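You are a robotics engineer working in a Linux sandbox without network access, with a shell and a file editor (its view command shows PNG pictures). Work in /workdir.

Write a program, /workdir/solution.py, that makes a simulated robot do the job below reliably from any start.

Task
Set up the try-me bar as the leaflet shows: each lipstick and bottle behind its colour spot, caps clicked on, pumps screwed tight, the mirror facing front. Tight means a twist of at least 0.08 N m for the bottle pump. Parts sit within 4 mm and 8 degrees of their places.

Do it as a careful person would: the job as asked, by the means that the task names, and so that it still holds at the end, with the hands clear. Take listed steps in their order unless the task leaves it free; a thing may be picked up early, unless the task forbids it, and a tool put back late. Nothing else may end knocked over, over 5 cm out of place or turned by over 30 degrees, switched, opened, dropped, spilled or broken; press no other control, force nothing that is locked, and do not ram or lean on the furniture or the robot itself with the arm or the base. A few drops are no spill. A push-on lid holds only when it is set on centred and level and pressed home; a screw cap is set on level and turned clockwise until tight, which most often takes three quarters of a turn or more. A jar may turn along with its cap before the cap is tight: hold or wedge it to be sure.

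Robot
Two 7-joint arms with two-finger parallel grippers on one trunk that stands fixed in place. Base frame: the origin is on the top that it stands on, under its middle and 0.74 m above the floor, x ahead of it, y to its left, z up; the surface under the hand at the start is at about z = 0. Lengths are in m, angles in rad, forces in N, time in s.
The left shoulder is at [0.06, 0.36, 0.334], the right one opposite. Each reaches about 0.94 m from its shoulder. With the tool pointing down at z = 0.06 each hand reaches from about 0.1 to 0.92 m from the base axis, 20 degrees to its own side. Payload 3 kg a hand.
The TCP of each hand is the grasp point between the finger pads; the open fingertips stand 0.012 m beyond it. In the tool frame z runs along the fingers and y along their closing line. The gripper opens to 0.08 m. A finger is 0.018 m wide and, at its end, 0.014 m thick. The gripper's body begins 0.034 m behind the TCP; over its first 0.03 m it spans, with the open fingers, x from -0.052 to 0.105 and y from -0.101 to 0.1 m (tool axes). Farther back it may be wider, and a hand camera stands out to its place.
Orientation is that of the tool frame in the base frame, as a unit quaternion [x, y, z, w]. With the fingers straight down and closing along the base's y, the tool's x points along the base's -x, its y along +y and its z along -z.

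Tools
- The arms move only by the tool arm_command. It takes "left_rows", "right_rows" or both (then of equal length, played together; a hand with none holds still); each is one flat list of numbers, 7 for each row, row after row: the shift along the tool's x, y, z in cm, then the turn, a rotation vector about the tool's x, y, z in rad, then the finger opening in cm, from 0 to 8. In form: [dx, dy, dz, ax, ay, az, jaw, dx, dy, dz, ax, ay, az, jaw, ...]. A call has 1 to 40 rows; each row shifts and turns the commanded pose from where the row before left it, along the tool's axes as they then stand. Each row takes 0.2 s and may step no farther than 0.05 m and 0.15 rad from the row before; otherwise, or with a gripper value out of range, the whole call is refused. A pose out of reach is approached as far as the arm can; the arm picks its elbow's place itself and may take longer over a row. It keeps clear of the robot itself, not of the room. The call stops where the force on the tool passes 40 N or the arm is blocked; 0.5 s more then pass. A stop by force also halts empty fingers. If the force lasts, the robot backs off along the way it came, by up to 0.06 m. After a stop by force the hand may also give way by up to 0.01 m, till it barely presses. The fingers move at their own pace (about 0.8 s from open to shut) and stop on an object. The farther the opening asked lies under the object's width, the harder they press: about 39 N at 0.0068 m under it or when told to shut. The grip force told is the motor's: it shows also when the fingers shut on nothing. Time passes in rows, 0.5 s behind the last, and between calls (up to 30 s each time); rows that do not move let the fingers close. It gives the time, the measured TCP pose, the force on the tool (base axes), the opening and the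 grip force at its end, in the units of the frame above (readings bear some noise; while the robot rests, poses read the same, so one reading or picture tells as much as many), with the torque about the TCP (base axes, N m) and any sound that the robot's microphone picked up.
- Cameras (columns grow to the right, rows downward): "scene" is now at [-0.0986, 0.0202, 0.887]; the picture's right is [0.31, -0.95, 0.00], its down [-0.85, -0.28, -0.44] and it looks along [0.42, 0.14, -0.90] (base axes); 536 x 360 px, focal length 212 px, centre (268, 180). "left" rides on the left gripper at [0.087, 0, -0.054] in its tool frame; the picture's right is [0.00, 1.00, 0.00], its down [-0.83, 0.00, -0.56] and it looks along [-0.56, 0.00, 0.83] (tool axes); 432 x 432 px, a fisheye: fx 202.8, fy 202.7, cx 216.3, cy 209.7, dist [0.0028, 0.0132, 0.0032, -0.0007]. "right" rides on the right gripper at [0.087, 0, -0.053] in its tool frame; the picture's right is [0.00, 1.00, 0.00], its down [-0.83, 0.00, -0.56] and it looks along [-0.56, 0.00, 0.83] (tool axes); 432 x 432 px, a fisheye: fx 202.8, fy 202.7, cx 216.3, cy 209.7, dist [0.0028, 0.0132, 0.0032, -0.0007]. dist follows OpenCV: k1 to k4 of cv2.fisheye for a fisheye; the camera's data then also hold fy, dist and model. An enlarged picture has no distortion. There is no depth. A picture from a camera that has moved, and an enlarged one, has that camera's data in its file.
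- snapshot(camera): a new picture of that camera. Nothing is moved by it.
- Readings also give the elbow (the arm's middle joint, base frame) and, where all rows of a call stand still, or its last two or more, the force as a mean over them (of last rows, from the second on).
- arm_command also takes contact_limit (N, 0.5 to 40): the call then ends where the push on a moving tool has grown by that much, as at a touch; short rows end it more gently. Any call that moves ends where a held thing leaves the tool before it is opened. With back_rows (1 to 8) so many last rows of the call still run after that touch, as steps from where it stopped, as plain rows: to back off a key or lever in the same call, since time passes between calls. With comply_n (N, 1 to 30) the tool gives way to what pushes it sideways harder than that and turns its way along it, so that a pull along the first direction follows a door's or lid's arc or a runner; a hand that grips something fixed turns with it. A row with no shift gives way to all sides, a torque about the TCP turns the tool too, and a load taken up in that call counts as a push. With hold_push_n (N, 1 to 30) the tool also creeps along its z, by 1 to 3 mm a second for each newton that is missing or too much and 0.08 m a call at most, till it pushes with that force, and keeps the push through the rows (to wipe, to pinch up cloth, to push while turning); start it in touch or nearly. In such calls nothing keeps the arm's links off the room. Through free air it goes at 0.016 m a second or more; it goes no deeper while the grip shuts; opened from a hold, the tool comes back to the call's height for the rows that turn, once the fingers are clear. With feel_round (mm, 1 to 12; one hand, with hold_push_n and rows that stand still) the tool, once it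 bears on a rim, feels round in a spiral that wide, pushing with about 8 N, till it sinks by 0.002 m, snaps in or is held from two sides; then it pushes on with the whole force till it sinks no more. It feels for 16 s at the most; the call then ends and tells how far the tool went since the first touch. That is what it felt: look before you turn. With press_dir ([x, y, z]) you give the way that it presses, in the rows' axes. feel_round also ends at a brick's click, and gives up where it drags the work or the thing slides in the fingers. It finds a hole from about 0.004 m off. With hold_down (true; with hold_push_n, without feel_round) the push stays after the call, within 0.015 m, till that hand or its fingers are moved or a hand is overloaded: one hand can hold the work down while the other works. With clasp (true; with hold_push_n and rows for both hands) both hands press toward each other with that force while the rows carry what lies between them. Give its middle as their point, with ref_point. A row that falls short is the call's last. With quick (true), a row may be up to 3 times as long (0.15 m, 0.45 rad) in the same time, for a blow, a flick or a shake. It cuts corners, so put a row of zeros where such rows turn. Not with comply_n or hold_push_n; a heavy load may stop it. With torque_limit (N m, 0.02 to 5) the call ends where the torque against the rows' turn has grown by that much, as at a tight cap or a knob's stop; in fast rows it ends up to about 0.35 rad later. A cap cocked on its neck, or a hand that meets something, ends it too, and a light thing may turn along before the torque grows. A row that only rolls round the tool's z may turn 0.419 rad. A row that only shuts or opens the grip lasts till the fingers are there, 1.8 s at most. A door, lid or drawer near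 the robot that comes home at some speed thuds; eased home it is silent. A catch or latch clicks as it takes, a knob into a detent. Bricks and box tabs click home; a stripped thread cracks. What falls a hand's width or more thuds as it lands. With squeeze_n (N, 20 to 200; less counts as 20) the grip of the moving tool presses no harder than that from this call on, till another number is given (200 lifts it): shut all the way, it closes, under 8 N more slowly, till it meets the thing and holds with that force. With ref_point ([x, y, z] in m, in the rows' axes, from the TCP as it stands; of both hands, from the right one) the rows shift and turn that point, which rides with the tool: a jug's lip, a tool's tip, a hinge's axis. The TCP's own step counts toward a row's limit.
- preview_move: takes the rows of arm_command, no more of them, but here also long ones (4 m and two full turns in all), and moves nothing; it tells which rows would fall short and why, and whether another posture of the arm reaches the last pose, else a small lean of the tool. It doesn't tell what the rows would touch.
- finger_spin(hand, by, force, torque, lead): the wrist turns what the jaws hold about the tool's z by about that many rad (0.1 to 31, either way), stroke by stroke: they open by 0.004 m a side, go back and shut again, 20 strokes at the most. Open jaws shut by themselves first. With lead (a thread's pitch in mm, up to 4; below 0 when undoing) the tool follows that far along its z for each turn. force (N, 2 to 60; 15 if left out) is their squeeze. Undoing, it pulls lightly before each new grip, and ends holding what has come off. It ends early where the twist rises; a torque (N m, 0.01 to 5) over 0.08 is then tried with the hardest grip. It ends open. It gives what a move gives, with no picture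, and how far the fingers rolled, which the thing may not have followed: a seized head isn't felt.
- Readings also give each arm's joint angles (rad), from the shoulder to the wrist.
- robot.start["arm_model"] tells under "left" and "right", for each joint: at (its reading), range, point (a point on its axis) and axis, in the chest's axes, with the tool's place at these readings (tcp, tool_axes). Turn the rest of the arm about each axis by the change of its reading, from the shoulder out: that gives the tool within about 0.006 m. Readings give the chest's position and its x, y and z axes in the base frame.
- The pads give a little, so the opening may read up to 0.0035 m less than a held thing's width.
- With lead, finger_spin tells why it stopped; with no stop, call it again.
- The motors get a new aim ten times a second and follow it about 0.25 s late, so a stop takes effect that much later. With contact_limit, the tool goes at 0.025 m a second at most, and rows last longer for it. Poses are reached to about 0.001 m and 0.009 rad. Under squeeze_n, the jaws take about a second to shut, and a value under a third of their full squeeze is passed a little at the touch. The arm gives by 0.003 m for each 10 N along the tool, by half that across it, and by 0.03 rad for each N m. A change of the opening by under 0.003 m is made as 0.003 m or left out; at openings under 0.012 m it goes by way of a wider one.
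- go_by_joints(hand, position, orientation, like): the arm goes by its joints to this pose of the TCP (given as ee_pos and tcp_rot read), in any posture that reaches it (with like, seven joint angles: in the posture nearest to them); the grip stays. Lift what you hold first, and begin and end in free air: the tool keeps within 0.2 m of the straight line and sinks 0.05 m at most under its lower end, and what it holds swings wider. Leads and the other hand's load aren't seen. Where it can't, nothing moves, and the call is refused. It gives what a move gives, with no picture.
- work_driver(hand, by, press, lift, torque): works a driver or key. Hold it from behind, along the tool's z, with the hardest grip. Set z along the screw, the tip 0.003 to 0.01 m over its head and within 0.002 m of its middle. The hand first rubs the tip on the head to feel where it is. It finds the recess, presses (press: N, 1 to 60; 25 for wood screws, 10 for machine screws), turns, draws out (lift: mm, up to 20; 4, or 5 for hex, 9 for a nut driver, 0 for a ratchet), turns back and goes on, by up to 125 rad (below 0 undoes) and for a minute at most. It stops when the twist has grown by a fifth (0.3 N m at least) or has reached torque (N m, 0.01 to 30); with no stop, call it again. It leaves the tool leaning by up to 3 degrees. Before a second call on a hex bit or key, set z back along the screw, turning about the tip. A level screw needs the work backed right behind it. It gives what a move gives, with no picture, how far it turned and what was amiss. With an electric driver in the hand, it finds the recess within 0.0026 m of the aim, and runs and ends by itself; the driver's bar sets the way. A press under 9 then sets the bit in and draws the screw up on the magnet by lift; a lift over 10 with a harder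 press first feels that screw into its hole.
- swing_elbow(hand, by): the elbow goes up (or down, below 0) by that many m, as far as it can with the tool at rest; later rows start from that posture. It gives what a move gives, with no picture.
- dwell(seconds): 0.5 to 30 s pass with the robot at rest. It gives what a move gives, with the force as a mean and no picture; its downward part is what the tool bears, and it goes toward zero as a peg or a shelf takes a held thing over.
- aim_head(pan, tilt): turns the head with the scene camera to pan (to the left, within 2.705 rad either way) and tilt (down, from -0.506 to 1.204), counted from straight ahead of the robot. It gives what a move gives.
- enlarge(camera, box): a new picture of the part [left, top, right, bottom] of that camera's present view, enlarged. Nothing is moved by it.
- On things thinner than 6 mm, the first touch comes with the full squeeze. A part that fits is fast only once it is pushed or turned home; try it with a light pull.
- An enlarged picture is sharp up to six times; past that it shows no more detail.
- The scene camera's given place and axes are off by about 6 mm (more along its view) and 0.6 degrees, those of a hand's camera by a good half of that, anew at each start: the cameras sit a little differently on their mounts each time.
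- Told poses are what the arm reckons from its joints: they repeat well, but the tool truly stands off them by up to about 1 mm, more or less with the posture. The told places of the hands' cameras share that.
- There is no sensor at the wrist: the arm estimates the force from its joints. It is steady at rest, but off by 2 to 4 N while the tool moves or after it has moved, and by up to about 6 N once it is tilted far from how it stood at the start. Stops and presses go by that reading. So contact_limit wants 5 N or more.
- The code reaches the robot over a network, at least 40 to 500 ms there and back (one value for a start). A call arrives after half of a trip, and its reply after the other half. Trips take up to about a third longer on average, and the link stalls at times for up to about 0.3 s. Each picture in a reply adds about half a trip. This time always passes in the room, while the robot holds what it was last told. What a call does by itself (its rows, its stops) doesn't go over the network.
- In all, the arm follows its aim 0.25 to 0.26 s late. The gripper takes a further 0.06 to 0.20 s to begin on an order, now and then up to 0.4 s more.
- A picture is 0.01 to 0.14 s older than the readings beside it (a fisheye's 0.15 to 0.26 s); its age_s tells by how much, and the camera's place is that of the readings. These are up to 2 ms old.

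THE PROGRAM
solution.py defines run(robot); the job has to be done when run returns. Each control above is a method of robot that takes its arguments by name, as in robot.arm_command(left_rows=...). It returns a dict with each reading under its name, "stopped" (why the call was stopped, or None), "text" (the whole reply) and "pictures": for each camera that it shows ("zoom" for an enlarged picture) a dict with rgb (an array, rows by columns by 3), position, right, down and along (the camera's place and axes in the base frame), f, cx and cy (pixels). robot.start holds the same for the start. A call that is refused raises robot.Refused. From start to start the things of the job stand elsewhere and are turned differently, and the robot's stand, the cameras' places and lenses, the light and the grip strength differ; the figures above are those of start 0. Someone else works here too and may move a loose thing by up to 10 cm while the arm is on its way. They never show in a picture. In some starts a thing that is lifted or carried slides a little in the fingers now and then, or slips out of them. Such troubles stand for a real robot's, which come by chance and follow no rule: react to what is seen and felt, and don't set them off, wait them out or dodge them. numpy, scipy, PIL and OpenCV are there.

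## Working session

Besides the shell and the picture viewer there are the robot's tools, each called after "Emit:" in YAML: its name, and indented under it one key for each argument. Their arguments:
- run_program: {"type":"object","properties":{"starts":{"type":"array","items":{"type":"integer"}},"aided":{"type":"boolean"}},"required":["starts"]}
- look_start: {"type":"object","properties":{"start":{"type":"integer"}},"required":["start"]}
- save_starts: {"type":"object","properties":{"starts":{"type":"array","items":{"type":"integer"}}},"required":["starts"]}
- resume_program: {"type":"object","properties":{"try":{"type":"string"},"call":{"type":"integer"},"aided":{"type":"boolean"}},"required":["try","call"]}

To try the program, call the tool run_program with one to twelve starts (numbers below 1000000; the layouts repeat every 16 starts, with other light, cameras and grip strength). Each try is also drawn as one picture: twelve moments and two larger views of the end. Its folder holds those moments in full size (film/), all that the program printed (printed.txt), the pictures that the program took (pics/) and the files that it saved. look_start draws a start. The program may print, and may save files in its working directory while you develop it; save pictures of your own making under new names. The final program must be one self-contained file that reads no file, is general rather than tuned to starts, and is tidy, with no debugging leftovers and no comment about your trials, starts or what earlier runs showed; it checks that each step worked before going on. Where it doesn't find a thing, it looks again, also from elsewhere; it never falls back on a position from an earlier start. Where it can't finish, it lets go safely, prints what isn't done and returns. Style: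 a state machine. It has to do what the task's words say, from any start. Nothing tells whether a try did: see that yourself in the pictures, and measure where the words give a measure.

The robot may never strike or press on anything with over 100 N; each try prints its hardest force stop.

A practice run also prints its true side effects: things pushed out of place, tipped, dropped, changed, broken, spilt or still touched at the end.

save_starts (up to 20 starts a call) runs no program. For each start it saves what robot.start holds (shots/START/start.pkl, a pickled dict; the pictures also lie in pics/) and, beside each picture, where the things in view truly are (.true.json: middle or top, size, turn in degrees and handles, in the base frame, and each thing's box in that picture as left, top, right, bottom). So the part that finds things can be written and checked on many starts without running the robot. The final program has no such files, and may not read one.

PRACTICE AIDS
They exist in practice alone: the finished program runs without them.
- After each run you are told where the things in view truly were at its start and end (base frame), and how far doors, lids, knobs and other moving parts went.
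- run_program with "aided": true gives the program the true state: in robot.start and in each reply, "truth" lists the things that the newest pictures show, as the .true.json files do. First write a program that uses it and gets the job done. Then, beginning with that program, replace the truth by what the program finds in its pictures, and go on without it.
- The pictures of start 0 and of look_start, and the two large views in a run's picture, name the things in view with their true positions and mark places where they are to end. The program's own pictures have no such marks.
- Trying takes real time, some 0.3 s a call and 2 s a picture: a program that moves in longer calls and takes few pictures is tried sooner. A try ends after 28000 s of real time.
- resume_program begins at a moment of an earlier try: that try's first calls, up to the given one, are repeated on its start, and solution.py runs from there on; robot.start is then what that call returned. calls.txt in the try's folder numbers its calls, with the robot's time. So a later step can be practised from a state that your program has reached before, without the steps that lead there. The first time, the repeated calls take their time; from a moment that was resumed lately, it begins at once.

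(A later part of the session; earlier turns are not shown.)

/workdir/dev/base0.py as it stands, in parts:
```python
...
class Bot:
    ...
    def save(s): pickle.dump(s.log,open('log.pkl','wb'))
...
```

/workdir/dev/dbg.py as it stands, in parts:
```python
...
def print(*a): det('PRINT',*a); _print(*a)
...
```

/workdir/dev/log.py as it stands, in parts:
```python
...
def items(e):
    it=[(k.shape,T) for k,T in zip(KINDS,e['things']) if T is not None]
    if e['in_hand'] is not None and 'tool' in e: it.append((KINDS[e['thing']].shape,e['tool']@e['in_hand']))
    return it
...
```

Emit:
run_program:
  starts: [241,242,243,244,245,246,247,248,249,250,251]

```text
start 241: the program ran to its end; ended at 1323 s after 665 calls; force stops 0; side effects: none; picture: runs/046_start241/film.png
truly, at the start (base frame, m): try-me bar middle [0.366, 0.098, 0.016], turned -84.0 degrees; ruby tester lipstick middle [0.382, 0.364, 0.035], turned -84.0 degrees; coral tester lipstick middle [0.286, 0.307, 0.035], turned -119.0 degrees; petal tester lipstick middle [0.391, 0.299, 0.035], turned -73.0 degrees; plum tester lipstick middle [0.259, 0.361, 0.035], turned -73.0 degrees; buff tester bottle middle [0.354, -0.248, 0.037], turned -114.0 degrees; pecan tester bottle middle [0.389, -0.18, 0.037], turned -83.0 degrees; tester mirror middle [0.315, 0.497, 0.067], turned -121.0 degrees; swab pot middle [0.514, -0.15, 0.039], turned 26.0 degrees; lipstick cap middle [0.245, 0.03, 0.021], turned 93.0 degrees; bottle pump middle [0.203, -0.122, 0.052], turned -71.0 degrees; bottle pump middle [0.224, -0.182, 0.052], turned -71.0 degrees; try-me bar leaflet middle [0.595, 0.136, 0.133], turned -96.0 degrees; mirror rest middle [0.312, 0.498, 0.011], turned -121.0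 degrees; broad security case middle [0.445, -0.34, 0.038], turned -86.0 degrees
truly, at the end (base frame, m): try-me bar middle [0.366, 0.098, 0.016], turned -84.0 degrees; ruby tester lipstick middle [0.327, 0.193, 0.051], turned -84.0 degrees; coral tester lipstick middle [0.334, 0.127, 0.051], turned 96.0 degrees; petal tester lipstick middle [0.342, 0.062, 0.051], turned 6.0 degrees; plum tester lipstick middle [0.349, -0.004, 0.051], turned 96.0 degrees; buff tester bottle middle [0.394, 0.214, 0.047], turned -83.0 degrees; pecan tester bottle middle [0.401, 0.148, 0.047], turned -82.0 degrees; tester mirror middle [0.425, 0.069, 0.072], turned -84.0 degrees; swab pot middle [0.418, -0.01, 0.051], turned -12.0 degrees; lipstick cap middle [0.327, 0.193, 0.073], turned -50.0 degrees; lipstick cap middle [0.349, -0.004, 0.073], turned -135.0 degrees; lipstick cap middle [0.342, 0.062, 0.073], turned 98.0 degrees; lipstick cap middle [0.334, 0.127, 0.073], turned -40.0 degrees; bottle pump middle [0.401, 0.148, 0.068], turned 173.0 degrees; bottle pump middle [0.394, 0.214, 0.068], turned 143.0 degrees
The try-me bar is set up.

start 242: the program ran to its end; ended at 1598 s after 655 calls; force stops 0; side effects: none; picture: runs/046_start242/film.png
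truly, at the start (base frame, m): try-me bar middle [0.367, 0.031, 0.016], turned -92.0 degrees; ruby tester lipstick middle [0.367, 0.223, 0.035], turned -55.0 degrees; coral tester lipstick middle [0.257, 0.253, 0.035], turned 59.0 degrees; petal tester lipstick middle [0.428, 0.292, 0.035], turned -92.0 degrees; plum tester lipstick middle [0.28, 0.316, 0.035], turned 85.0 degrees; buff tester bottle middle [0.431, -0.309, 0.037], turned -75.0 degrees; pecan tester bottle middle [0.386, -0.162, 0.037], turned -82.0 degrees; tester mirror middle [0.446, 0.419, 0.067], turned -121.0 degrees; swab pot middle [0.508, -0.233, 0.039], turned 117.0 degrees; lipstick cap middle [0.194, 0.139, 0.021], turned 113.0 degrees; lipstick cap middle [0.217, 0.064, 0.021], turned 76.0 degrees; lipstick cap middle [0.218, 0.018, 0.021], turned 88.0 degrees; lipstick cap middle [0.161, -0.02, 0.021], turned -48.0 degrees; bottle pump middle [0.279, -0.209, 0.052], turned -114.0 degrees; bottle pump middle [0.253, -0.267, 0.052], turned -114.0 degrees; try-me bar leaflet middle [0.586, 0.115, 0.133], turned -85.0 degrees
truly, at the end (base frame, m): try-me bar middle [0.367, 0.031, 0.016], turned -92.0 degrees; ruby tester lipstick middle [0.342, 0.131, 0.051], turned 178.0 degrees; coral tester lipstick middle [0.34, 0.066, 0.051], turned -92.0 degrees; petal tester lipstick middle [0.338, -0.001, 0.051], turned -93.0 degrees; plum tester lipstick middle [0.335, -0.067, 0.051], turned -92.0 degrees; buff tester bottle middle [0.411, 0.141, 0.047], turned -92.0 degrees; pecan tester bottle middle [0.408, 0.076, 0.047], turned 90.0 degrees; tester mirror middle [0.417, -0.007, 0.073], turned -93.0 degrees; swab pot middle [0.403, -0.083, 0.051], turned 115.0 degrees; lipstick cap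 middle [0.342, 0.131, 0.073], turned -37.0 degrees; lipstick cap middle [0.338, -0.001, 0.073], turned 76.0 degrees; lipstick cap middle [0.34, 0.066, 0.073], turned 143.0 degrees; lipstick cap middle [0.335, -0.067, 0.073], turned 128.0 degrees; bottle pump middle [0.411, 0.141, 0.068], turned 29.0 degrees; bottle pump middle [0.408, 0.076, 0.068], turned 0.0 degrees
The try-me bar is set up.

start 243: the program ran to its end; ended at 1507 s after 666 calls; force stops 0; side effects: none; picture: runs/046_start243/film.png
truly, at the start (base frame, m): try-me bar middle [0.35, 0.051, 0.016], turned -87.0 degrees; ruby tester lipstick middle [0.242, 0.251, 0.035], turned -95.0 degrees; coral tester lipstick middle [0.2, 0.199, 0.035], turned -167.0 degrees; petal tester lipstick middle [0.291, 0.26, 0.035], turned 40.0 degrees; plum tester lipstick middle [0.274, 0.346, 0.035], turned -51.0 degrees; buff tester bottle middle [0.35, -0.312, 0.037], turned -110.0 degrees; pecan tester bottle middle [0.359, -0.145, 0.037], turned -80.0 degrees; tester mirror middle [0.392, 0.463, 0.067], turned -94.0 degrees; swab pot middle [0.545, -0.166, 0.039], turned 125.0 degrees; lipstick cap middle [0.143, 0.128, 0.021], turned 42.0 degrees; lipstick cap middle [0.216, 0.109, 0.021], turned 92.0 degrees; lipstick cap middle [0.183, 0.039, 0.021], turned 67.0 degrees; lipstick cap middle [0.203, -0.005, 0.021], turned 87.0 degrees; bottle pump middle [0.274, -0.15, 0.052], turned -87.0 degrees; bottle pump middle [0.278, -0.214, 0.052], turned -87.0 degrees; try-me bar leaflet middle [0.566, 0.129, 0.133], turned -88.0 degrees
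truly, at the end (base frame, m): try-me bar middle [0.35, 0.051, 0.016], turned -87.0 degrees; ruby tester lipstick middle [0.318, 0.148, 0.051], turned -177.0 degrees; coral tester lipstick middle [0.321, 0.083, 0.051], turned 93.0 degrees; petal tester lipstick middle [0.324, 0.016, 0.051], turned -177.0 degrees; plum tester lipstick middle [0.326, -0.049, 0.051], turned 3.0 degrees; buff tester bottle middle [0.385, 0.164, 0.047], turned -87.0 degrees; pecan tester bottle middle [0.387, 0.098, 0.047], turned 94.0 degrees; tester mirror middle [0.404, 0.016, 0.073], turned -87.0 degrees; swab pot middle [0.394, -0.06, 0.051], turned 68.0 degrees; lipstick cap middle [0.318, 0.148, 0.073], turned 27.0 degrees; lipstick cap middle [0.324, 0.016, 0.073], turned 62.0 degrees; lipstick cap middle [0.321, 0.083, 0.073], turned -128.0 degrees; lipstick cap middle [0.326, -0.049, 0.073], turned -46.0 degrees; bottle pump middle [0.385, 0.164, 0.068], turned 159.0 degrees; bottle pump middle [0.387, 0.098, 0.068], turned 153.0 degrees
The try-me bar is set up.

start 244: the program ran to its end; ended at 1456 s after 619 calls; force stops 0; side effects: none; picture: runs/046_start244/film.png
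truly, at the start (base frame, m): try-me bar middle [0.35, -0.011, 0.016], turned -111.0 degrees; ruby tester lipstick middle [0.332, 0.274, 0.035], turned 94.0 degrees; coral tester lipstick middle [0.148, 0.077, 0.035], turned -130.0 degrees; petal tester lipstick middle [0.268, 0.183, 0.035], turned -60.0 degrees; plum tester lipstick middle [0.155, 0.145, 0.035], turned -63.0 degrees; buff tester bottle middle [0.321, -0.367, 0.037], turned -93.0 degrees; pecan tester bottle middle [0.439, -0.21, 0.037], turned -72.0 degrees; tester mirror middle [0.43, 0.274, 0.067], turned -81.0 degrees; swab pot middle [0.455, -0.301, 0.039], turned 84.0 degrees; lipstick cap middle [0.201, 0.14, 0.021], turned 97.0 degrees; lipstick cap middle [0.189, 0.018, 0.021], turned -136.0 degrees; lipstick cap middle [0.148, -0.045, 0.021], turned 97.0 degrees; lipstick cap middle [0.171, -0.098, 0.021], turned 178.0 degrees; bottle pump middle [0.285, -0.214, 0.052], turned -98.0 degrees; bottle pump middle [0.276, -0.278, 0.052], turned -98.0 degrees; try-me bar leaflet middle [0.593, 0.025, 0.133], turned -91.0 degrees
truly, at the end (base frame, m): try-me bar middle [0.35, -0.011, 0.016], turned -111.0 degrees; ruby tester lipstick middle [0.36, 0.091, 0.051], turned -111.0 degrees; coral tester lipstick middle [0.337, 0.031, 0.051], turned -21.0 degrees; petal tester lipstick middle [0.311, -0.031, 0.051], turned -111.0 degrees; plum tester lipstick middle [0.289, -0.092, 0.051], turned 69.0 degrees; buff tester bottle middle [0.428, 0.079, 0.047], turned -111.0 degrees; pecan tester bottle middle [0.404, 0.018, 0.047], turned -111.0 degrees; tester mirror middle [0.382, -0.062, 0.072], turned -111.0 degrees; swab pot middle [0.346, -0.129, 0.051], turned 48.0 degrees; lipstick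 cap middle [0.311, -0.031, 0.073], turned 79.0 degrees; lipstick cap middle [0.36, 0.091, 0.073], turned 21.0 degrees; lipstick cap middle [0.289, -0.092, 0.073], turned -92.0 degrees; lipstick cap middle [0.337, 0.031, 0.073], turned 19.0 degrees; bottle pump middle [0.428, 0.079, 0.068], turned 131.0 degrees; bottle pump middle [0.404, 0.018, 0.068], turned 42.0 degrees
The try-me bar is set up.

start 245: the program ran to its end; ended at 1436 s after 684 calls; force stops 0; side effects: none; picture: runs/046_start245/film.png
truly, at the start (base frame, m): try-me bar middle [0.325, 0.063, 0.016], turned -95.0 degrees; ruby tester lipstick middle [0.363, 0.247, 0.035], turned -75.0 degrees; coral tester lipstick middle [0.217, 0.28, 0.035], turned -103.0 degrees; petal tester lipstick middle [0.443, 0.16, 0.035], turned -85.0 degrees; plum tester lipstick middle [0.292, 0.387, 0.035], turned -81.0 degrees; buff tester bottle middle [0.326, -0.249, 0.037], turned -112.0 degrees; pecan tester bottle middle [0.292, -0.184, 0.037], turned -55.0 degrees; tester mirror middle [0.467, 0.358, 0.067], turned -76.0 degrees; swab pot middle [0.404, -0.149, 0.039], turned 164.0 degrees; lipstick cap middle [0.17, 0.221, 0.021], turned 7.0 degrees; lipstick cap middle [0.196, 0.171, 0.021], turned 125.0 degrees; lipstick cap middle [0.158, 0.082, 0.021], turned 72.0 degrees; lipstick cap middle [0.114, 0.09, 0.021], turned 53.0 degrees; bottle pump middle [0.171, -0.152, 0.052], turned -53.0 degrees; bottle pump middle [0.209, -0.203, 0.052], turned -53.0 degrees; mirror rest middle [0.464, 0.357, 0.011], turned -76.0 degrees
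truly, at the end (base frame, m): try-me bar middle [0.325, 0.063, 0.016], turned -95.0 degrees; ruby tester lipstick middle [0.306, 0.164, 0.051], turned 84.0 degrees; coral tester lipstick middle [0.3, 0.099, 0.051], turned -5.0 degrees; petal tester lipstick middle [0.293, 0.033, 0.051], turned -95.0 degrees; plum tester lipstick middle [0.288, -0.033, 0.051], turned 85.0 degrees; buff tester bottle middle [0.375, 0.17, 0.047], turned -97.0 degrees; pecan tester bottle middle [0.369, 0.105, 0.047], turned -4.0 degrees; tester mirror middle [0.374, 0.022, 0.073], turned -95.0 degrees; swab pot middle [0.354, -0.053, 0.051], turned 159.0 degrees; lipstick cap middle [0.293, 0.033, 0.073], turned -119.0 degrees; lipstick cap middle [0.3, 0.099, 0.073], turned 122.0 degrees; lipstick cap middle [0.288, -0.033, 0.073], turned -97.0 degrees; lipstick cap middle [0.306, 0.164, 0.073], turned -40.0 degrees; bottle pump middle [0.375, 0.17, 0.068], turned 179.0 degrees; bottle pump middle [0.369, 0.105, 0.068], turned 28.0 degrees; shipping label middle [0.17, 0.74, 0.075], turned -90.0 degrees
The try-me bar is set up.

start 246: the program ran to its end; ended at 1275 s after 633 calls; force stops 0; side effects: none; picture: runs/046_start246/film.png
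truly, at the start (base frame, m): try-me bar middle [0.382, 0.073, 0.016], turned -78.0 degrees; ruby tester lipstick middle [0.482, 0.341, 0.035], turned -90.0 degrees; coral tester lipstick middle [0.302, 0.306, 0.035], turned -103.0 degrees; petal tester lipstick middle [0.355, 0.327, 0.035], turned -107.0 degrees; plum tester lipstick middle [0.229, 0.253, 0.035], turned -43.0 degrees; buff tester bottle middle [0.438, -0.183, 0.037], turned -11.0 degrees; pecan tester bottle middle [0.437, -0.122, 0.037], turned -82.0 degrees; tester mirror middle [0.393, 0.485, 0.067], turned -57.0 degrees; swab pot middle [0.556, -0.183, 0.039], turned 88.0 degrees; lipstick cap middle [0.193, 0.102, 0.021], turned 28.0 degrees; lipstick cap middle [0.216, 0.177, 0.021], turned 35.0 degrees; lipstick cap middle [0.238, 0.028, 0.021], turned 73.0 degrees; lipstick cap middle [0.146, 0.08, 0.021], turned -89.0 degrees; bottle pump middle [0.357, -0.185, 0.052], turned -96.0 degrees; bottle pump middle [0.35, -0.248, 0.052], turned -96.0 degrees; mirror rest middle [0.391, 0.484, 0.011], turned -57.0 degrees
truly, at the end (base frame, m): try-me bar middle [0.382, 0.073, 0.016], turned -78.0 degrees; ruby tester lipstick middle [0.334, 0.164, 0.051], turned -78.0 degrees; coral tester lipstick middle [0.348, 0.1, 0.051], turned 102.0 degrees; petal tester lipstick middle [0.362, 0.036, 0.051], turned 102.0 degrees; plum tester lipstick middle [0.375, -0.029, 0.051], turned -168.0 degrees; buff tester bottle middle [0.398, 0.191, 0.047], turned 104.0 degrees; pecan tester bottle middle [0.411, 0.127, 0.047], turned -166.0 degrees; tester mirror middle [0.44, 0.049, 0.073], turned -78.0 degrees; swab pot middle [0.444, -0.028, 0.051], turned 85.0 degrees; lipstick cap middle [0.375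, -0.029, 0.073], turned 23.0 degrees; lipstick cap middle [0.362, 0.036, 0.073], turned -73.0 degrees; lipstick cap middle [0.348, 0.1, 0.073], turned 83.0 degrees; lipstick cap middle [0.334, 0.164, 0.073], turned -153.0 degrees; bottle pump middle [0.411, 0.127, 0.068], turned -161.0 degrees; bottle pump middle [0.398, 0.191, 0.068], turned -2.0 degrees; shipping label middle [0.22, 0.74, 0.075], turned -90.0 degrees
The try-me bar is set up.

start 247: the program ran to its end; ended at 1383 s after 663 calls; force stops 0; side effects: none; picture: runs/046_start247/film.png
truly, at the start (base frame, m): try-me bar middle [0.36, -0.032, 0.016], turned -93.0 degrees; ruby tester lipstick middle [0.444, 0.254, 0.035], turned -82.0 degrees; coral tester lipstick middle [0.197, 0.046, 0.035], turned -88.0 degrees; petal tester lipstick middle [0.323, 0.151, 0.035], turned -119.0 degrees; plum tester lipstick middle [0.233, 0.241, 0.035], turned -39.0 degrees; buff tester bottle middle [0.41, -0.38, 0.037], turned -107.0 degrees; pecan tester bottle middle [0.415, -0.242, 0.037], turned -67.0 degrees; tester mirror middle [0.36, 0.324, 0.067], turned -113.0 degrees; swab pot middle [0.536, -0.282, 0.039], turned 107.0 degrees; lipstick cap middle [0.247, 0.054, 0.021], turned -89.0 degrees; lipstick cap middle [0.229, -0.031, 0.021], turned 72.0 degrees; lipstick cap middle [0.316, -0.223, 0.021], turned 68.0 degrees; lipstick cap middle [0.167, -0.128, 0.021], turned 70.0 degrees; bottle pump middle [0.332, -0.325, 0.052], turned -112.0 degrees; bottle pump middle [0.308, -0.384, 0.052], turned -112.0 degrees; try-me bar leaflet middle [0.582, -0.016, 0.133], turned -90.0 degrees
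truly, at the end (base frame, m): try-me bar middle [0.36, -0.032, 0.016], turned -93.0 degrees; ruby tester lipstick middle [0.338, 0.068, 0.051], turned -3.0 degrees; coral tester lipstick middle [0.334, 0.002, 0.051], turned 87.0 degrees; petal tester lipstick middle [0.331, -0.063, 0.051], turned -93.0 degrees; plum tester lipstick middle [0.326, -0.13, 0.051], turned 177.0 degrees; buff tester bottle middle [0.406, 0.077, 0.047], turned 178.0 degrees; pecan tester bottle middle [0.403, 0.011, 0.047], turned -93.0 degrees; tester mirror middle [0.41, -0.072, 0.073], turned -93.0 degrees; swab pot middle [0.394, -0.147, 0.051], turned 60.0 degrees; lipstick cap middle [0.338, 0.068, 0.073], turned -92.0 degrees; lipstick cap middle [0.331, -0.063, 0.073], turned 73.0 degrees; lipstick cap middle [0.326, -0.13, 0.073], turned 5.0 degrees; lipstick cap middle [0.334, 0.002, 0.073], turned -161.0 degrees; bottle pump middle [0.406, 0.077, 0.068], turned 151.0 degrees; bottle pump middle [0.403, 0.011, 0.068], turned -152.0 degrees
The try-me bar is set up.

start 248: the program ran to its end; ended at 1302 s after 612 calls; force stops 0; side effects: none; picture: runs/046_start248/film.png
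truly, at the start (base frame, m): try-me bar middle [0.391, 0.019, 0.016], turned -87.0 degrees; ruby tester lipstick middle [0.435, 0.333, 0.035], turned -43.0 degrees; coral tester lipstick middle [0.339, 0.219, 0.035], turned -108.0 degrees; petal tester lipstick middle [0.446, 0.216, 0.035], turned -60.0 degrees; plum tester lipstick middle [0.247, 0.215, 0.035], turned -66.0 degrees; buff tester bottle middle [0.407, -0.254, 0.037], turned -88.0 degrees; pecan tester bottle middle [0.41, -0.195, 0.037], turned -61.0 degrees; tester mirror middle [0.307, 0.444, 0.067], turned -68.0 degrees; swab pot middle [0.506, -0.217, 0.039], turned 93.0 degrees; lipstick cap middle [0.2, -0.005, 0.021], turned 118.0 degrees; lipstick cap middle [0.246, 0.064, 0.021], turned -1.0 degrees; bottle pump middle [0.283, -0.199, 0.052], turned -64.0 degrees; bottle pump middle [0.311, -0.257, 0.052], turned -64.0 degrees; broad security case middle [0.445, -0.39, 0.038], turned -86.0 degrees; try-me bar leaflet middle [0.606, 0.051, 0.133], turned -87.0 degrees; slim security case middle [0.445, -0.495, 0.046], turned -98.0 degrees
truly, at the end (base frame, m): try-me bar middle [0.391, 0.019, 0.016], turned -87.0 degrees; ruby tester lipstick middle [0.357, 0.116, 0.051], turned 3.0 degrees; coral tester lipstick middle [0.361, 0.051, 0.051], turned 3.0 degrees; petal tester lipstick middle [0.365, -0.015, 0.051], turned -87.0 degrees; plum tester lipstick middle [0.369, -0.081, 0.051], turned -86.0 degrees; buff tester bottle middle [0.424, 0.133, 0.047], turned -85.0 degrees; pecan tester bottle middle [0.428, 0.067, 0.047], turned -176.0 degrees; tester mirror middle [0.445, -0.013, 0.073], turned -87.0 degrees; swab pot middle [0.438, -0.09, 0.051], turned 82.0 degrees; lipstick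 cap middle [0.365, -0.015, 0.073], turned 114.0 degrees; lipstick cap middle [0.369, -0.081, 0.073], turned -16.0 degrees; lipstick cap middle [0.357, 0.116, 0.073], turned 3.0 degrees; lipstick cap middle [0.361, 0.051, 0.073], turned -14.0 degrees; bottle pump middle [0.424, 0.133, 0.068], turned -170.0 degrees; bottle pump middle [0.428, 0.067, 0.068], turned -172.0 degrees
The try-me bar is set up.

start 249: the program ran to its end; ended at 1379 s after 710 calls; force stops 0; side effects: none; picture: runs/046_start249/film.png
truly, at the start (base frame, m): try-me bar middle [0.348, -0.021, 0.016], turned -112.0 degrees; ruby tester lipstick middle [0.463, 0.182, 0.035], turned -105.0 degrees; coral tester lipstick middle [0.188, 0.167, 0.035], turned -126.0 degrees; petal tester lipstick middle [0.301, 0.236, 0.035], turned 13.0 degrees; plum tester lipstick middle [0.364, 0.215, 0.035], turned -58.0 degrees; buff tester bottle middle [0.441, -0.337, 0.037], turned -131.0 degrees; pecan tester bottle middle [0.356, -0.251, 0.037], turned -74.0 degrees; tester mirror middle [0.375, 0.389, 0.067], turned -82.0 degrees; swab pot middle [0.449, -0.241, 0.039], turned 87.0 degrees; lipstick cap middle [0.108, -0.036, 0.021], turned 66.0 degrees; lipstick cap middle [0.172, -0.093, 0.021], turned 99.0 degrees; lipstick cap middle [0.194, 0.033, 0.021], turned 169.0 degrees; lipstick cap middle [0.167, -0.015, 0.021], turned 136.0 degrees; bottle pump middle [0.283, -0.265, 0.052], turned -93.0 degrees; bottle pump middle [0.28, -0.329, 0.052], turned -93.0 degrees; try-me bar leaflet middle [0.592, -0.046, 0.133], turned -90.0 degrees
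truly, at the end (base frame, m): try-me bar middle [0.348, -0.021, 0.016], turned -112.0 degrees; ruby tester lipstick middle [0.359, 0.081, 0.051], turned 158.0 degrees; coral tester lipstick middle [0.334, 0.02, 0.051], turned 68.0 degrees; petal tester lipstick middle [0.311, -0.041, 0.051], turned 158.0 degrees; plum tester lipstick middle [0.286, -0.102, 0.051], turned -112.0 degrees; buff tester bottle middle [0.427, 0.068, 0.047], turned -111.0 degrees; pecan tester bottle middle [0.402, 0.007, 0.047], turned -111.0 degrees; tester mirror middle [0.381, -0.073, 0.073], turned -112.0 degrees; swab pot middle [0.344, -0.14, 0.051], turned 66.0 degrees; lipstick cap middle [0.286, -0.102, 0.073], turned -180.0 degrees; lipstick cap middle [0.334, 0.02, 0.073], turned -60.0 degrees; lipstick cap middle [0.359, 0.081, 0.073], turned 139.0 degrees; lipstick cap middle [0.311, -0.041, 0.073], turned -69.0 degrees; bottle pump middle [0.427, 0.068, 0.068], turned 10.0 degrees; bottle pump middle [0.402, 0.007, 0.068], turned 11.0 degrees
reach: the cap is not where it should be
The try-me bar is set up.

start 250: the program ran to its end; ended at 1449 s after 690 calls; force stops 0; side effects: none; picture: runs/046_start250/film.png
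truly, at the start (base frame, m): try-me bar middle [0.357, 0.045, 0.016], turned -85.0 degrees; ruby tester lipstick middle [0.385, 0.309, 0.035], turned -37.0 degrees; coral tester lipstick middle [0.426, 0.303, 0.035], turned -175.0 degrees; petal tester lipstick middle [0.31, 0.247, 0.035], turned -80.0 degrees; plum tester lipstick middle [0.224, 0.338, 0.035], turned -109.0 degrees; buff tester bottle middle [0.437, -0.307, 0.037], turned -79.0 degrees; pecan tester bottle middle [0.431, -0.215, 0.037], turned -91.0 degrees; tester mirror middle [0.347, 0.471, 0.067], turned -74.0 degrees; swab pot middle [0.522, -0.199, 0.039], turned 108.0 degrees; lipstick cap middle [0.181, 0.102, 0.021], turned 80.0 degrees; lipstick cap middle [0.197, -0.036, 0.021], turned -32.0 degrees; lipstick cap middle [0.2, 0.038, 0.021], turned 70.0 degrees; lipstick cap middle [0.255, -0.146, 0.021], turned 86.0 degrees; bottle pump middle [0.342, -0.188, 0.052], turned -112.0 degrees; bottle pump middle [0.318, -0.247, 0.052], turned -112.0 degrees; try-me bar leaflet middle [0.57, 0.078, 0.133], turned -86.0 degrees
truly, at the end (base frame, m): try-me bar middle [0.357, 0.045, 0.016], turned -85.0 degrees; ruby tester lipstick middle [0.321, 0.142, 0.051], turned 5.0 degrees; coral tester lipstick middle [0.327, 0.075, 0.051], turned -175.0 degrees; petal tester lipstick middle [0.332, 0.01, 0.051], turned -175.0 degrees; plum tester lipstick middle [0.337, -0.055, 0.051], turned -85.0 degrees; buff tester bottle middle [0.387, 0.16, 0.047], turned -84.0 degrees; pecan tester bottle middle [0.392, 0.095, 0.047], turned 97.0 degrees; tester mirror middle [0.415, 0.014, 0.072], turned -85.0 degrees; swab pot middle [0.407, -0.063, 0.051], turned 84.0 degrees; lipstick cap middle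 [0.332, 0.01, 0.073], turned -47.0 degrees; lipstick cap middle [0.337, -0.055, 0.073], turned -164.0 degrees; lipstick cap middle [0.327, 0.075, 0.073], turned -61.0 degrees; lipstick cap middle [0.321, 0.142, 0.073], turned -74.0 degrees; bottle pump middle [0.392, 0.095, 0.068], turned 171.0 degrees; bottle pump middle [0.387, 0.16, 0.068], turned 96.0 degrees
reach: the cap is not where it should be
The try-me bar is set up.

start 251: the program ran to its end; ended at 1251 s after 622 calls; force stops 0; side effects: none; picture: runs/046_start251/film.png
truly, at the start (base frame, m): try-me bar middle [0.333, 0.006, 0.016], turned -94.0 degrees; ruby tester lipstick middle [0.419, 0.192, 0.035], turned -64.0 degrees; coral tester lipstick middle [0.253, 0.242, 0.035], turned -66.0 degrees; petal tester lipstick middle [0.351, 0.23, 0.035], turned -114.0 degrees; plum tester lipstick middle [0.183, 0.127, 0.035], turned -172.0 degrees; buff tester bottle middle [0.279, -0.22, 0.037], turned 85.0 degrees; pecan tester bottle middle [0.41, -0.184, 0.037], turned -107.0 degrees; tester mirror middle [0.285, 0.406, 0.067], turned -76.0 degrees; swab pot middle [0.455, -0.246, 0.039], turned -117.0 degrees; lipstick cap middle [0.163, 0.024, 0.021], turned 119.0 degrees; lipstick cap middle [0.221, 0.046, 0.021], turned 90.0 degrees; bottle pump middle [0.192, -0.18, 0.052], turned -108.0 degrees; bottle pump middle [0.172, -0.241, 0.052], turned -108.0 degrees; try-me bar leaflet middle [0.579, 0.051, 0.133], turned -90.0 degrees; broad security case middle [0.395, -0.44, 0.038], turned -86.0 degrees; tall security case middle [0.285, -0.46, 0.054], turned -84.0 degrees
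truly, at the end (base frame, m): try-me bar middle [0.333, 0.006, 0.016], turned -94.0 degrees; ruby tester lipstick middle [0.311, 0.106, 0.051], turned -94.0 degrees; coral tester lipstick middle [0.307, 0.041, 0.051], turned 176.0 degrees; petal tester lipstick middle [0.303, -0.025, 0.051], turned 86.0 degrees; plum tester lipstick middle [0.298, -0.09, 0.051], turned 176.0 degrees; buff tester bottle middle [0.381, 0.115, 0.047], turned 178.0 degrees; pecan tester bottle middle [0.376, 0.049, 0.047], turned 87.0 degrees; tester mirror middle [0.379, -0.034, 0.073], turned -94.0 degrees; swab pot middle [0.364, -0.109, 0.051], turned -121.0 degrees; lipstick cap middle [0.303, -0.025, 0.073], turned -97.0 degrees; lipstick cap middle [0.307, 0.041, 0.073], turned 83.0 degrees; lipstick cap middle [0.298, -0.09, 0.073], turned 70.0 degrees; lipstick cap middle [0.311, 0.106, 0.073], turned -66.0 degrees; bottle pump middle [0.381, 0.115, 0.068], turned 13.0 degrees; bottle pump middle [0.376, 0.049, 0.068], turned -168.0 degrees
The try-me bar is set up.
```

```bash
cd /workdir; cat dev/ends041.py; ls runs/046_start241; cat runs/046_start24*/printed.txt
```

```text
import numpy as np
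D={220:"369 55 -85|334 151 95|339 85 94|344 19 5|350 -46 -175|400 170 -175|405 104 -85|427 23 -85|418 -54 0",
221:"305 61 -90|278 159 180|277 93 -1|277 28 -90|276 -38 0|345 172 -89|345 106 -90|356 24 -90|344 -52 0",
222:"367 17 -92|342 117 -2|341 50 88|338 -15 -2|336 -81 -92|411 128 89|409 62 90|418 -20 -92|404 -96 0",
223:"327 17 -92|303 117 88|300 51 178|299 -15 -1|296 -80 178|370 128 90|369 62 -1|381 -20 -92|364 -96 0",
224:"369 36 -95|350 137 -95|344 72 85|339 6 176|333 -60 85|418 145 -93|413 79 -94|418 -4 -94|400 -79 0",
225:"366 98 -84|327 193 96|334 128 96|342 62 6|349 -4 -84|394 213 -82|401 148 -83|422 67 -84|418 -9 0",
226:"367 31 -92|343 131 178|340 66 -93|338 -1 -92|335 -66 -92|411 142 -92|409 76 89|418 -7 -92|402 -83 0",
227:"350 51 -87|317 149 -177|320 83 93|324 17 2|326 -50 3|385 164 -86|387 98 94|406 17 -87|395 -60 0",
228:"350 -10 -111|361 92 -111|336 31 -21|312 -31 -111|288 -92 -111|428 79 -111|404 18 -110|382 -62 -111|346 -129 0",
229:"325 63 -95|305 165 -95|300 98 -5|294 32 -95|287 -33 85|375 171 -94|369 105 -4|373 22 -95|354 -52 0"}
P=np.array([(-99,-28),(-33,-28),(33,-28),(99,-28),(-112,40),(-46,40),(36,52),(112,40)])
for s,d in D.items():
    a=np.array([list(map(float,x.split())) for x in d.split('|')]); b=a[0]; t=np.radians(b[2]); R=np.array([[np.cos(t),-np.sin(t)],[np.sin(t),np.cos(t)]])
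    e=np.hypot(*((a[1:,:2]-b[:2])@R-P).T); y=(a[1:7,2]-b[2]+45)%90-45
    print(s,'worst mm',e.max().round(1),'worst deg',abs(y).max(),'mirror',a[7,2]-b[2])
    print('   ',np.round((a[1:,:2]-b[:2])@R-P,1)[6:].tolist())
calls.txt
film
film.png
pics
printed.txt
solution.py
The try-me bar is set up.
The try-me bar is set up.
The try-me bar is set up.
The try-me bar is set up.
The try-me bar is set up.
The try-me bar is set up.
The try-me bar is set up.
The try-me bar is set up.
reach: the cap is not where it should be
The try-me bar is set up.
```

View /workdir/runs/046_start249/film.png

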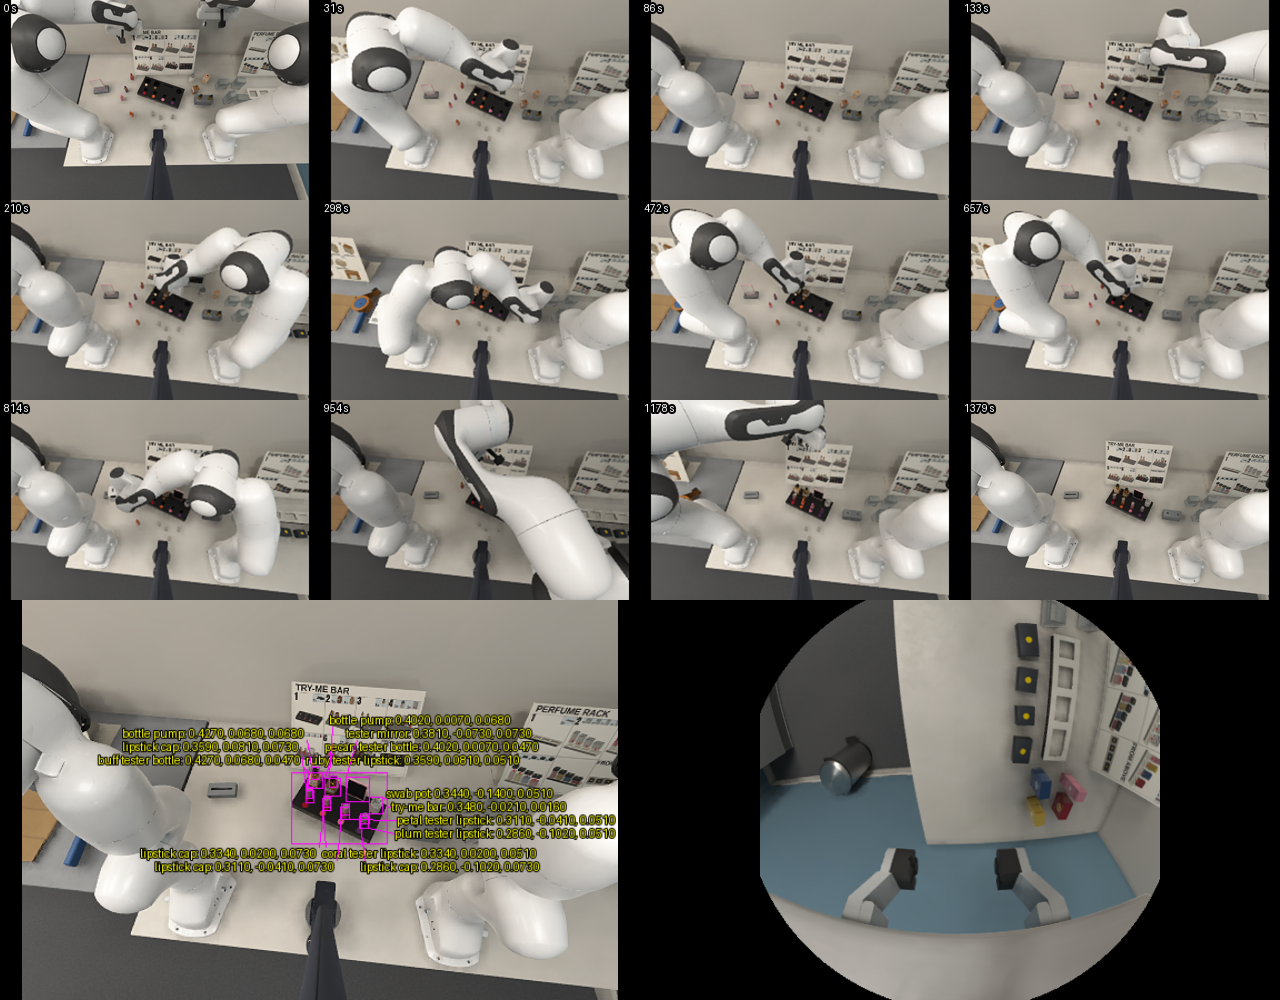

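```bash
cd /workdir; cat > dev/ends046.py <<'E'
import numpy as np
D={241:"366 98 -84|327 193 -84|334 127 96|342 62 6|349 -4 96|394 214 -83|401 148 -82|425 69 -84|418 -10 0",
242:"367 31 -92|342 131 178|340 66 -92|338 -1 -93|335 -67 -92|411 141 -92|408 76 90|417 -7 -93|403 -83 0",
243:"350 51 -87|318 148 -177|321 83 93|324 16 -177|326 -49 3|385 164 -87|387 98 94|404 16 -87|394 -60 0",
244:"350 -11 -111|360 91 -111|337 31 -21|311 -31 -111|289 -92 69|428 79 -111|404 18 -111|382 -62 -111|346 -129 0",
245:"325 63 -95|306 164 84|300 99 -5|293 33 -95|288 -33 85|375 170 -97|369 105 -4|374 22 -95|354 -53 0",
246:"382 73 -78|334 164 -78|348 100 102|362 36 102|375 -29 -168|398 191 104|411 127 -166|440 49 -78|444 -28 0",
247:"360 -32 -93|338 68 -3|334 2 87|331 -63 -93|326 -130 177|406 77 178|403 11 -93|410 -72 -93|394 -147 0",
248:"391 19 -87|357 116 3|361 51 3|365 -15 -87|369 -81 -86|424 133 -85|428 67 -176|445 -13 -87|438 -90 0",
249:"348 -21 -112|359 81 158|334 20 68|311 -41 158|286 -102 -112|427 68 -111|402 7 -111|381 -73 -112|344 -140 0",
250:"357 45 -85|321 142 5|327 75 -175|332 10 -175|337 -55 -85|387 160 -84|392 95 97|415 14 -85|407 -63 0",
251:"333 6 -94|311 106 -94|307 41 176|303 -25 86|298 -90 176|381 115 178|376 49 87|379 -34 -94|364 -109 0"}
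P=np.array([(-99,-28),(-33,-28),(33,-28),(99,-28),(-112,40),(-46,40),(36,52),(112,40)])
for s,d in D.items():
    a=np.array([list(map(float,x.split())) for x in d.split('|')]); b=a[0]; t=np.radians(b[2]); R=np.array([[np.cos(t),-np.sin(t)],[np.sin(t),np.cos(t)]])
    e=np.hypot(*((a[1:,:2]-b[:2])@R-P).T); y=(a[1:7,2]-b[2]+45)%90-45
    print(s,'worst mm',e.max().round(1),'worst deg',abs(y).max(),'mirror',a[7,2]-b[2], np.round((a[1:,:2]-b[:2])@R-P,1)[6:].tolist())
E
python3 dev/ends046.py; cmp solution.py runs/046_start251/solution.py && echo same
head -5 runs/046_start242/calls.txt | cut -c1-300
for s in 241 242 243 244 245 246 247 248 249 250 251; do echo "== $s"; grep -i -c "click" runs/046_start$s/calls.txt; grep -i "thud\|crack\|lost\|slip\|left the" runs/046_start$s/calls.txt | cut -c1-220; done; grep -h finger_spin runs/046_start242/calls.txt | cut -c1-400
```

```text
241 worst mm 3.8 worst deg 2.0 mirror 0.0 [[-1.0, 3.6], [0.8, 0.4]]
242 worst mm 1.1 worst deg 2.0 mirror -1.0 [[0.2, -0.7], [0.7, -0.0]]
243 worst mm 2.2 worst deg 1.0 mirror 0.0 [[1.8, 0.1], [1.2, -1.9]]
244 worst mm 3.9 worst deg 0.0 mirror 0.0 [[0.1, -3.8], [-0.4, -1.4]]
245 worst mm 1.4 worst deg 2.0 mirror 0.0 [[0.6, 0.4], [1.0, -1.0]]
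246 worst mm 1.2 worst deg 2.0 mirror 0.0 [[-0.5, -0.3], [-0.3, -0.4]]
247 worst mm 1.3 worst deg 1.0 mirror 0.0 [[1.3, 0.0], [1.1, -0.0]]
248 worst mm 1.4 worst deg 2.0 mirror 0.0 [[-1.2, 0.3], [-0.7, 1.2]]
249 worst mm 1.9 worst deg 1.0 mirror 0.0 [[-0.1, -1.9], [-0.2, 0.9]]
250 worst mm 3.1 worst deg 2.0 mirror 0.0 [[-0.1, 3.1], [-0.1, 0.4]]
251 worst mm 3.4 worst deg 2.0 mirror 0.0 [[0.7, -3.3], [0.6, -1.1]]
same
1 1.3 s aim_head
2 1.8 s snapshot
3 2.5 s snapshot
4 3.3 s snapshot
5 6.9 s arm_command
== 241
0
== 242
0
== 243
0
== 244
0
== 245
0
== 246
0
== 247
0
== 248
0
== 249
0
== 250
0
== 251
0
223 554.6 s finger_spin
225 564.9 s finger_spin
227 575.4 s finger_spin
229 585.4 s finger_spin
231 596.0 s finger_spin
233 606.1 s finger_spin
235 616.1 s finger_spin
237 626.3 s finger_spin
239 636.8 s finger_spin
241 647.0 s finger_spin
243 657.1 s finger_spin
245 668.0 s finger_spin
247 684.1 s finger_spin
302 792.9 s finger_spin
304 802.6 s finger_spin
306 813.1 s finger_spin
308 823.2 s finger_spin
310 833.8 s finger_spin
312 843.5 s finger_spin
314 853.4 s finger_spin
316 863.6 s finger_spin
318 873.9 s finger_spin
320 884.0 s finger_spin
322 894.0 s finger_spin
324 904.2 s finger_spin
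326 921.6 s finger_spin
```

```bash
cd /workdir; ls runs/046_start242/film; ls runs/046_start242/pics | tail -12; grep -n -i "start [0-9]\|trial\|debug\|earlier run\|TODO\|imwrite\|\.save(\|pickle" solution.py | head; grep -n "print(" solution.py; grep -n -i "torque" solution.py | head -30
```

```text
00_0s.png
01_44s.png
02_84s.png
03_150s.png
04_228s.png
05_370s.png
06_518s.png
07_764s.png
08_904s.png
09_1115s.png
10_1311s.png
11_1598s.png
698_zoom.json
698_zoom.png
699_zoom.json
699_zoom.png
708_zoom.json
708_zoom.png
710_zoom.json
710_zoom.png
712_zoom.json
712_zoom.png
716_zoom.json
716_zoom.png
1623:                print(f"{state.name.lower()}: {setback}")
1627:        print("Not done: " + ", ".join(undone) if undone else "The try-me bar is set up.")
1795:            reply = self.rig.act("finger_spin", hand=arm.side, by=STROKE, force=20, torque=0.13, lead=3)
1800:        if "torque asked for" not in str(reply["stopped"]):
```

```bash
cd /workdir; python3 - <<'E'
import glob
from PIL import Image, ImageDraw
S=list(range(241,252)); W,H=400,300
o=Image.new('RGB',(4*W,3*H))
for i,s in enumerate(S):
    f=sorted(glob.glob(f'runs/046_start{s}/pics/*_zoom.png'),key=lambda p:int(p.split('/')[-1].split('_')[0]))[-1]
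    im=Image.open(f).convert('RGB'); im.thumbnail((W,H)); ImageDraw.Draw(im).text((4,4),str(s),fill=(255,255,0))
    o.paste(im,(i%4*W,i//4*H))
o.save('dev/ends046.png')
E
sed -n 1785,1806p solution.py; rm -rf __pycache__
```

```text
            if "snap" not in self.rig.heard:
                self.plan.arm.feel_down(12 * MM, force)
        if "snap" in self.rig.heard or self.plan.goal is None:
            self.join(self.plan.thing, self.plan.place)
        return State.RELEASE

    def screw(self):
        """Turns the pump, stroke by stroke, till it is tight."""
        arm, start = self.plan.arm, self.plan.arm.aim
        for _ in range(24):
            reply = self.rig.act("finger_spin", hand=arm.side, by=STROKE, force=20, torque=0.13, lead=3)
            arm.aim = arm.tool
            if reply["stopped"]:
                break
            arm.move(raised(start, arm.tool[2, 3] - start[2, 3]))
        if "torque asked for" not in str(reply["stopped"]):
            raise Setback("the pump did not get tight")
        self.plan.place.done = True
        return State.RELEASE

    def release(self):
        """Opens the fingers as wide as there is room, so that the thing clings to neither, and lifts them off it."""
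```

View /workdir/dev/ends046.png

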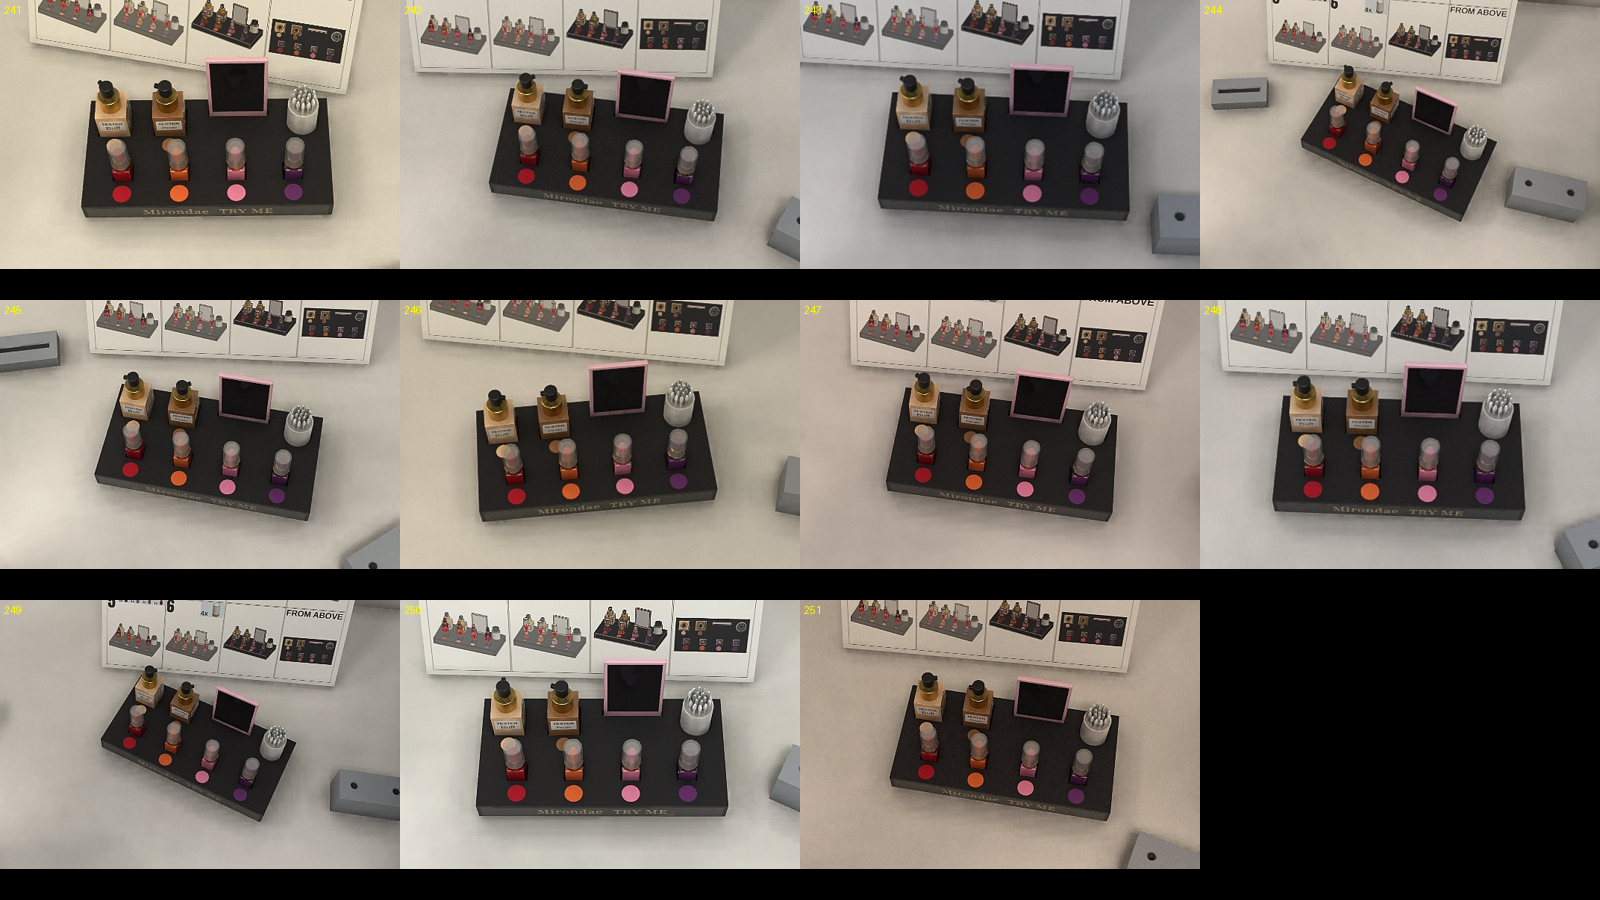

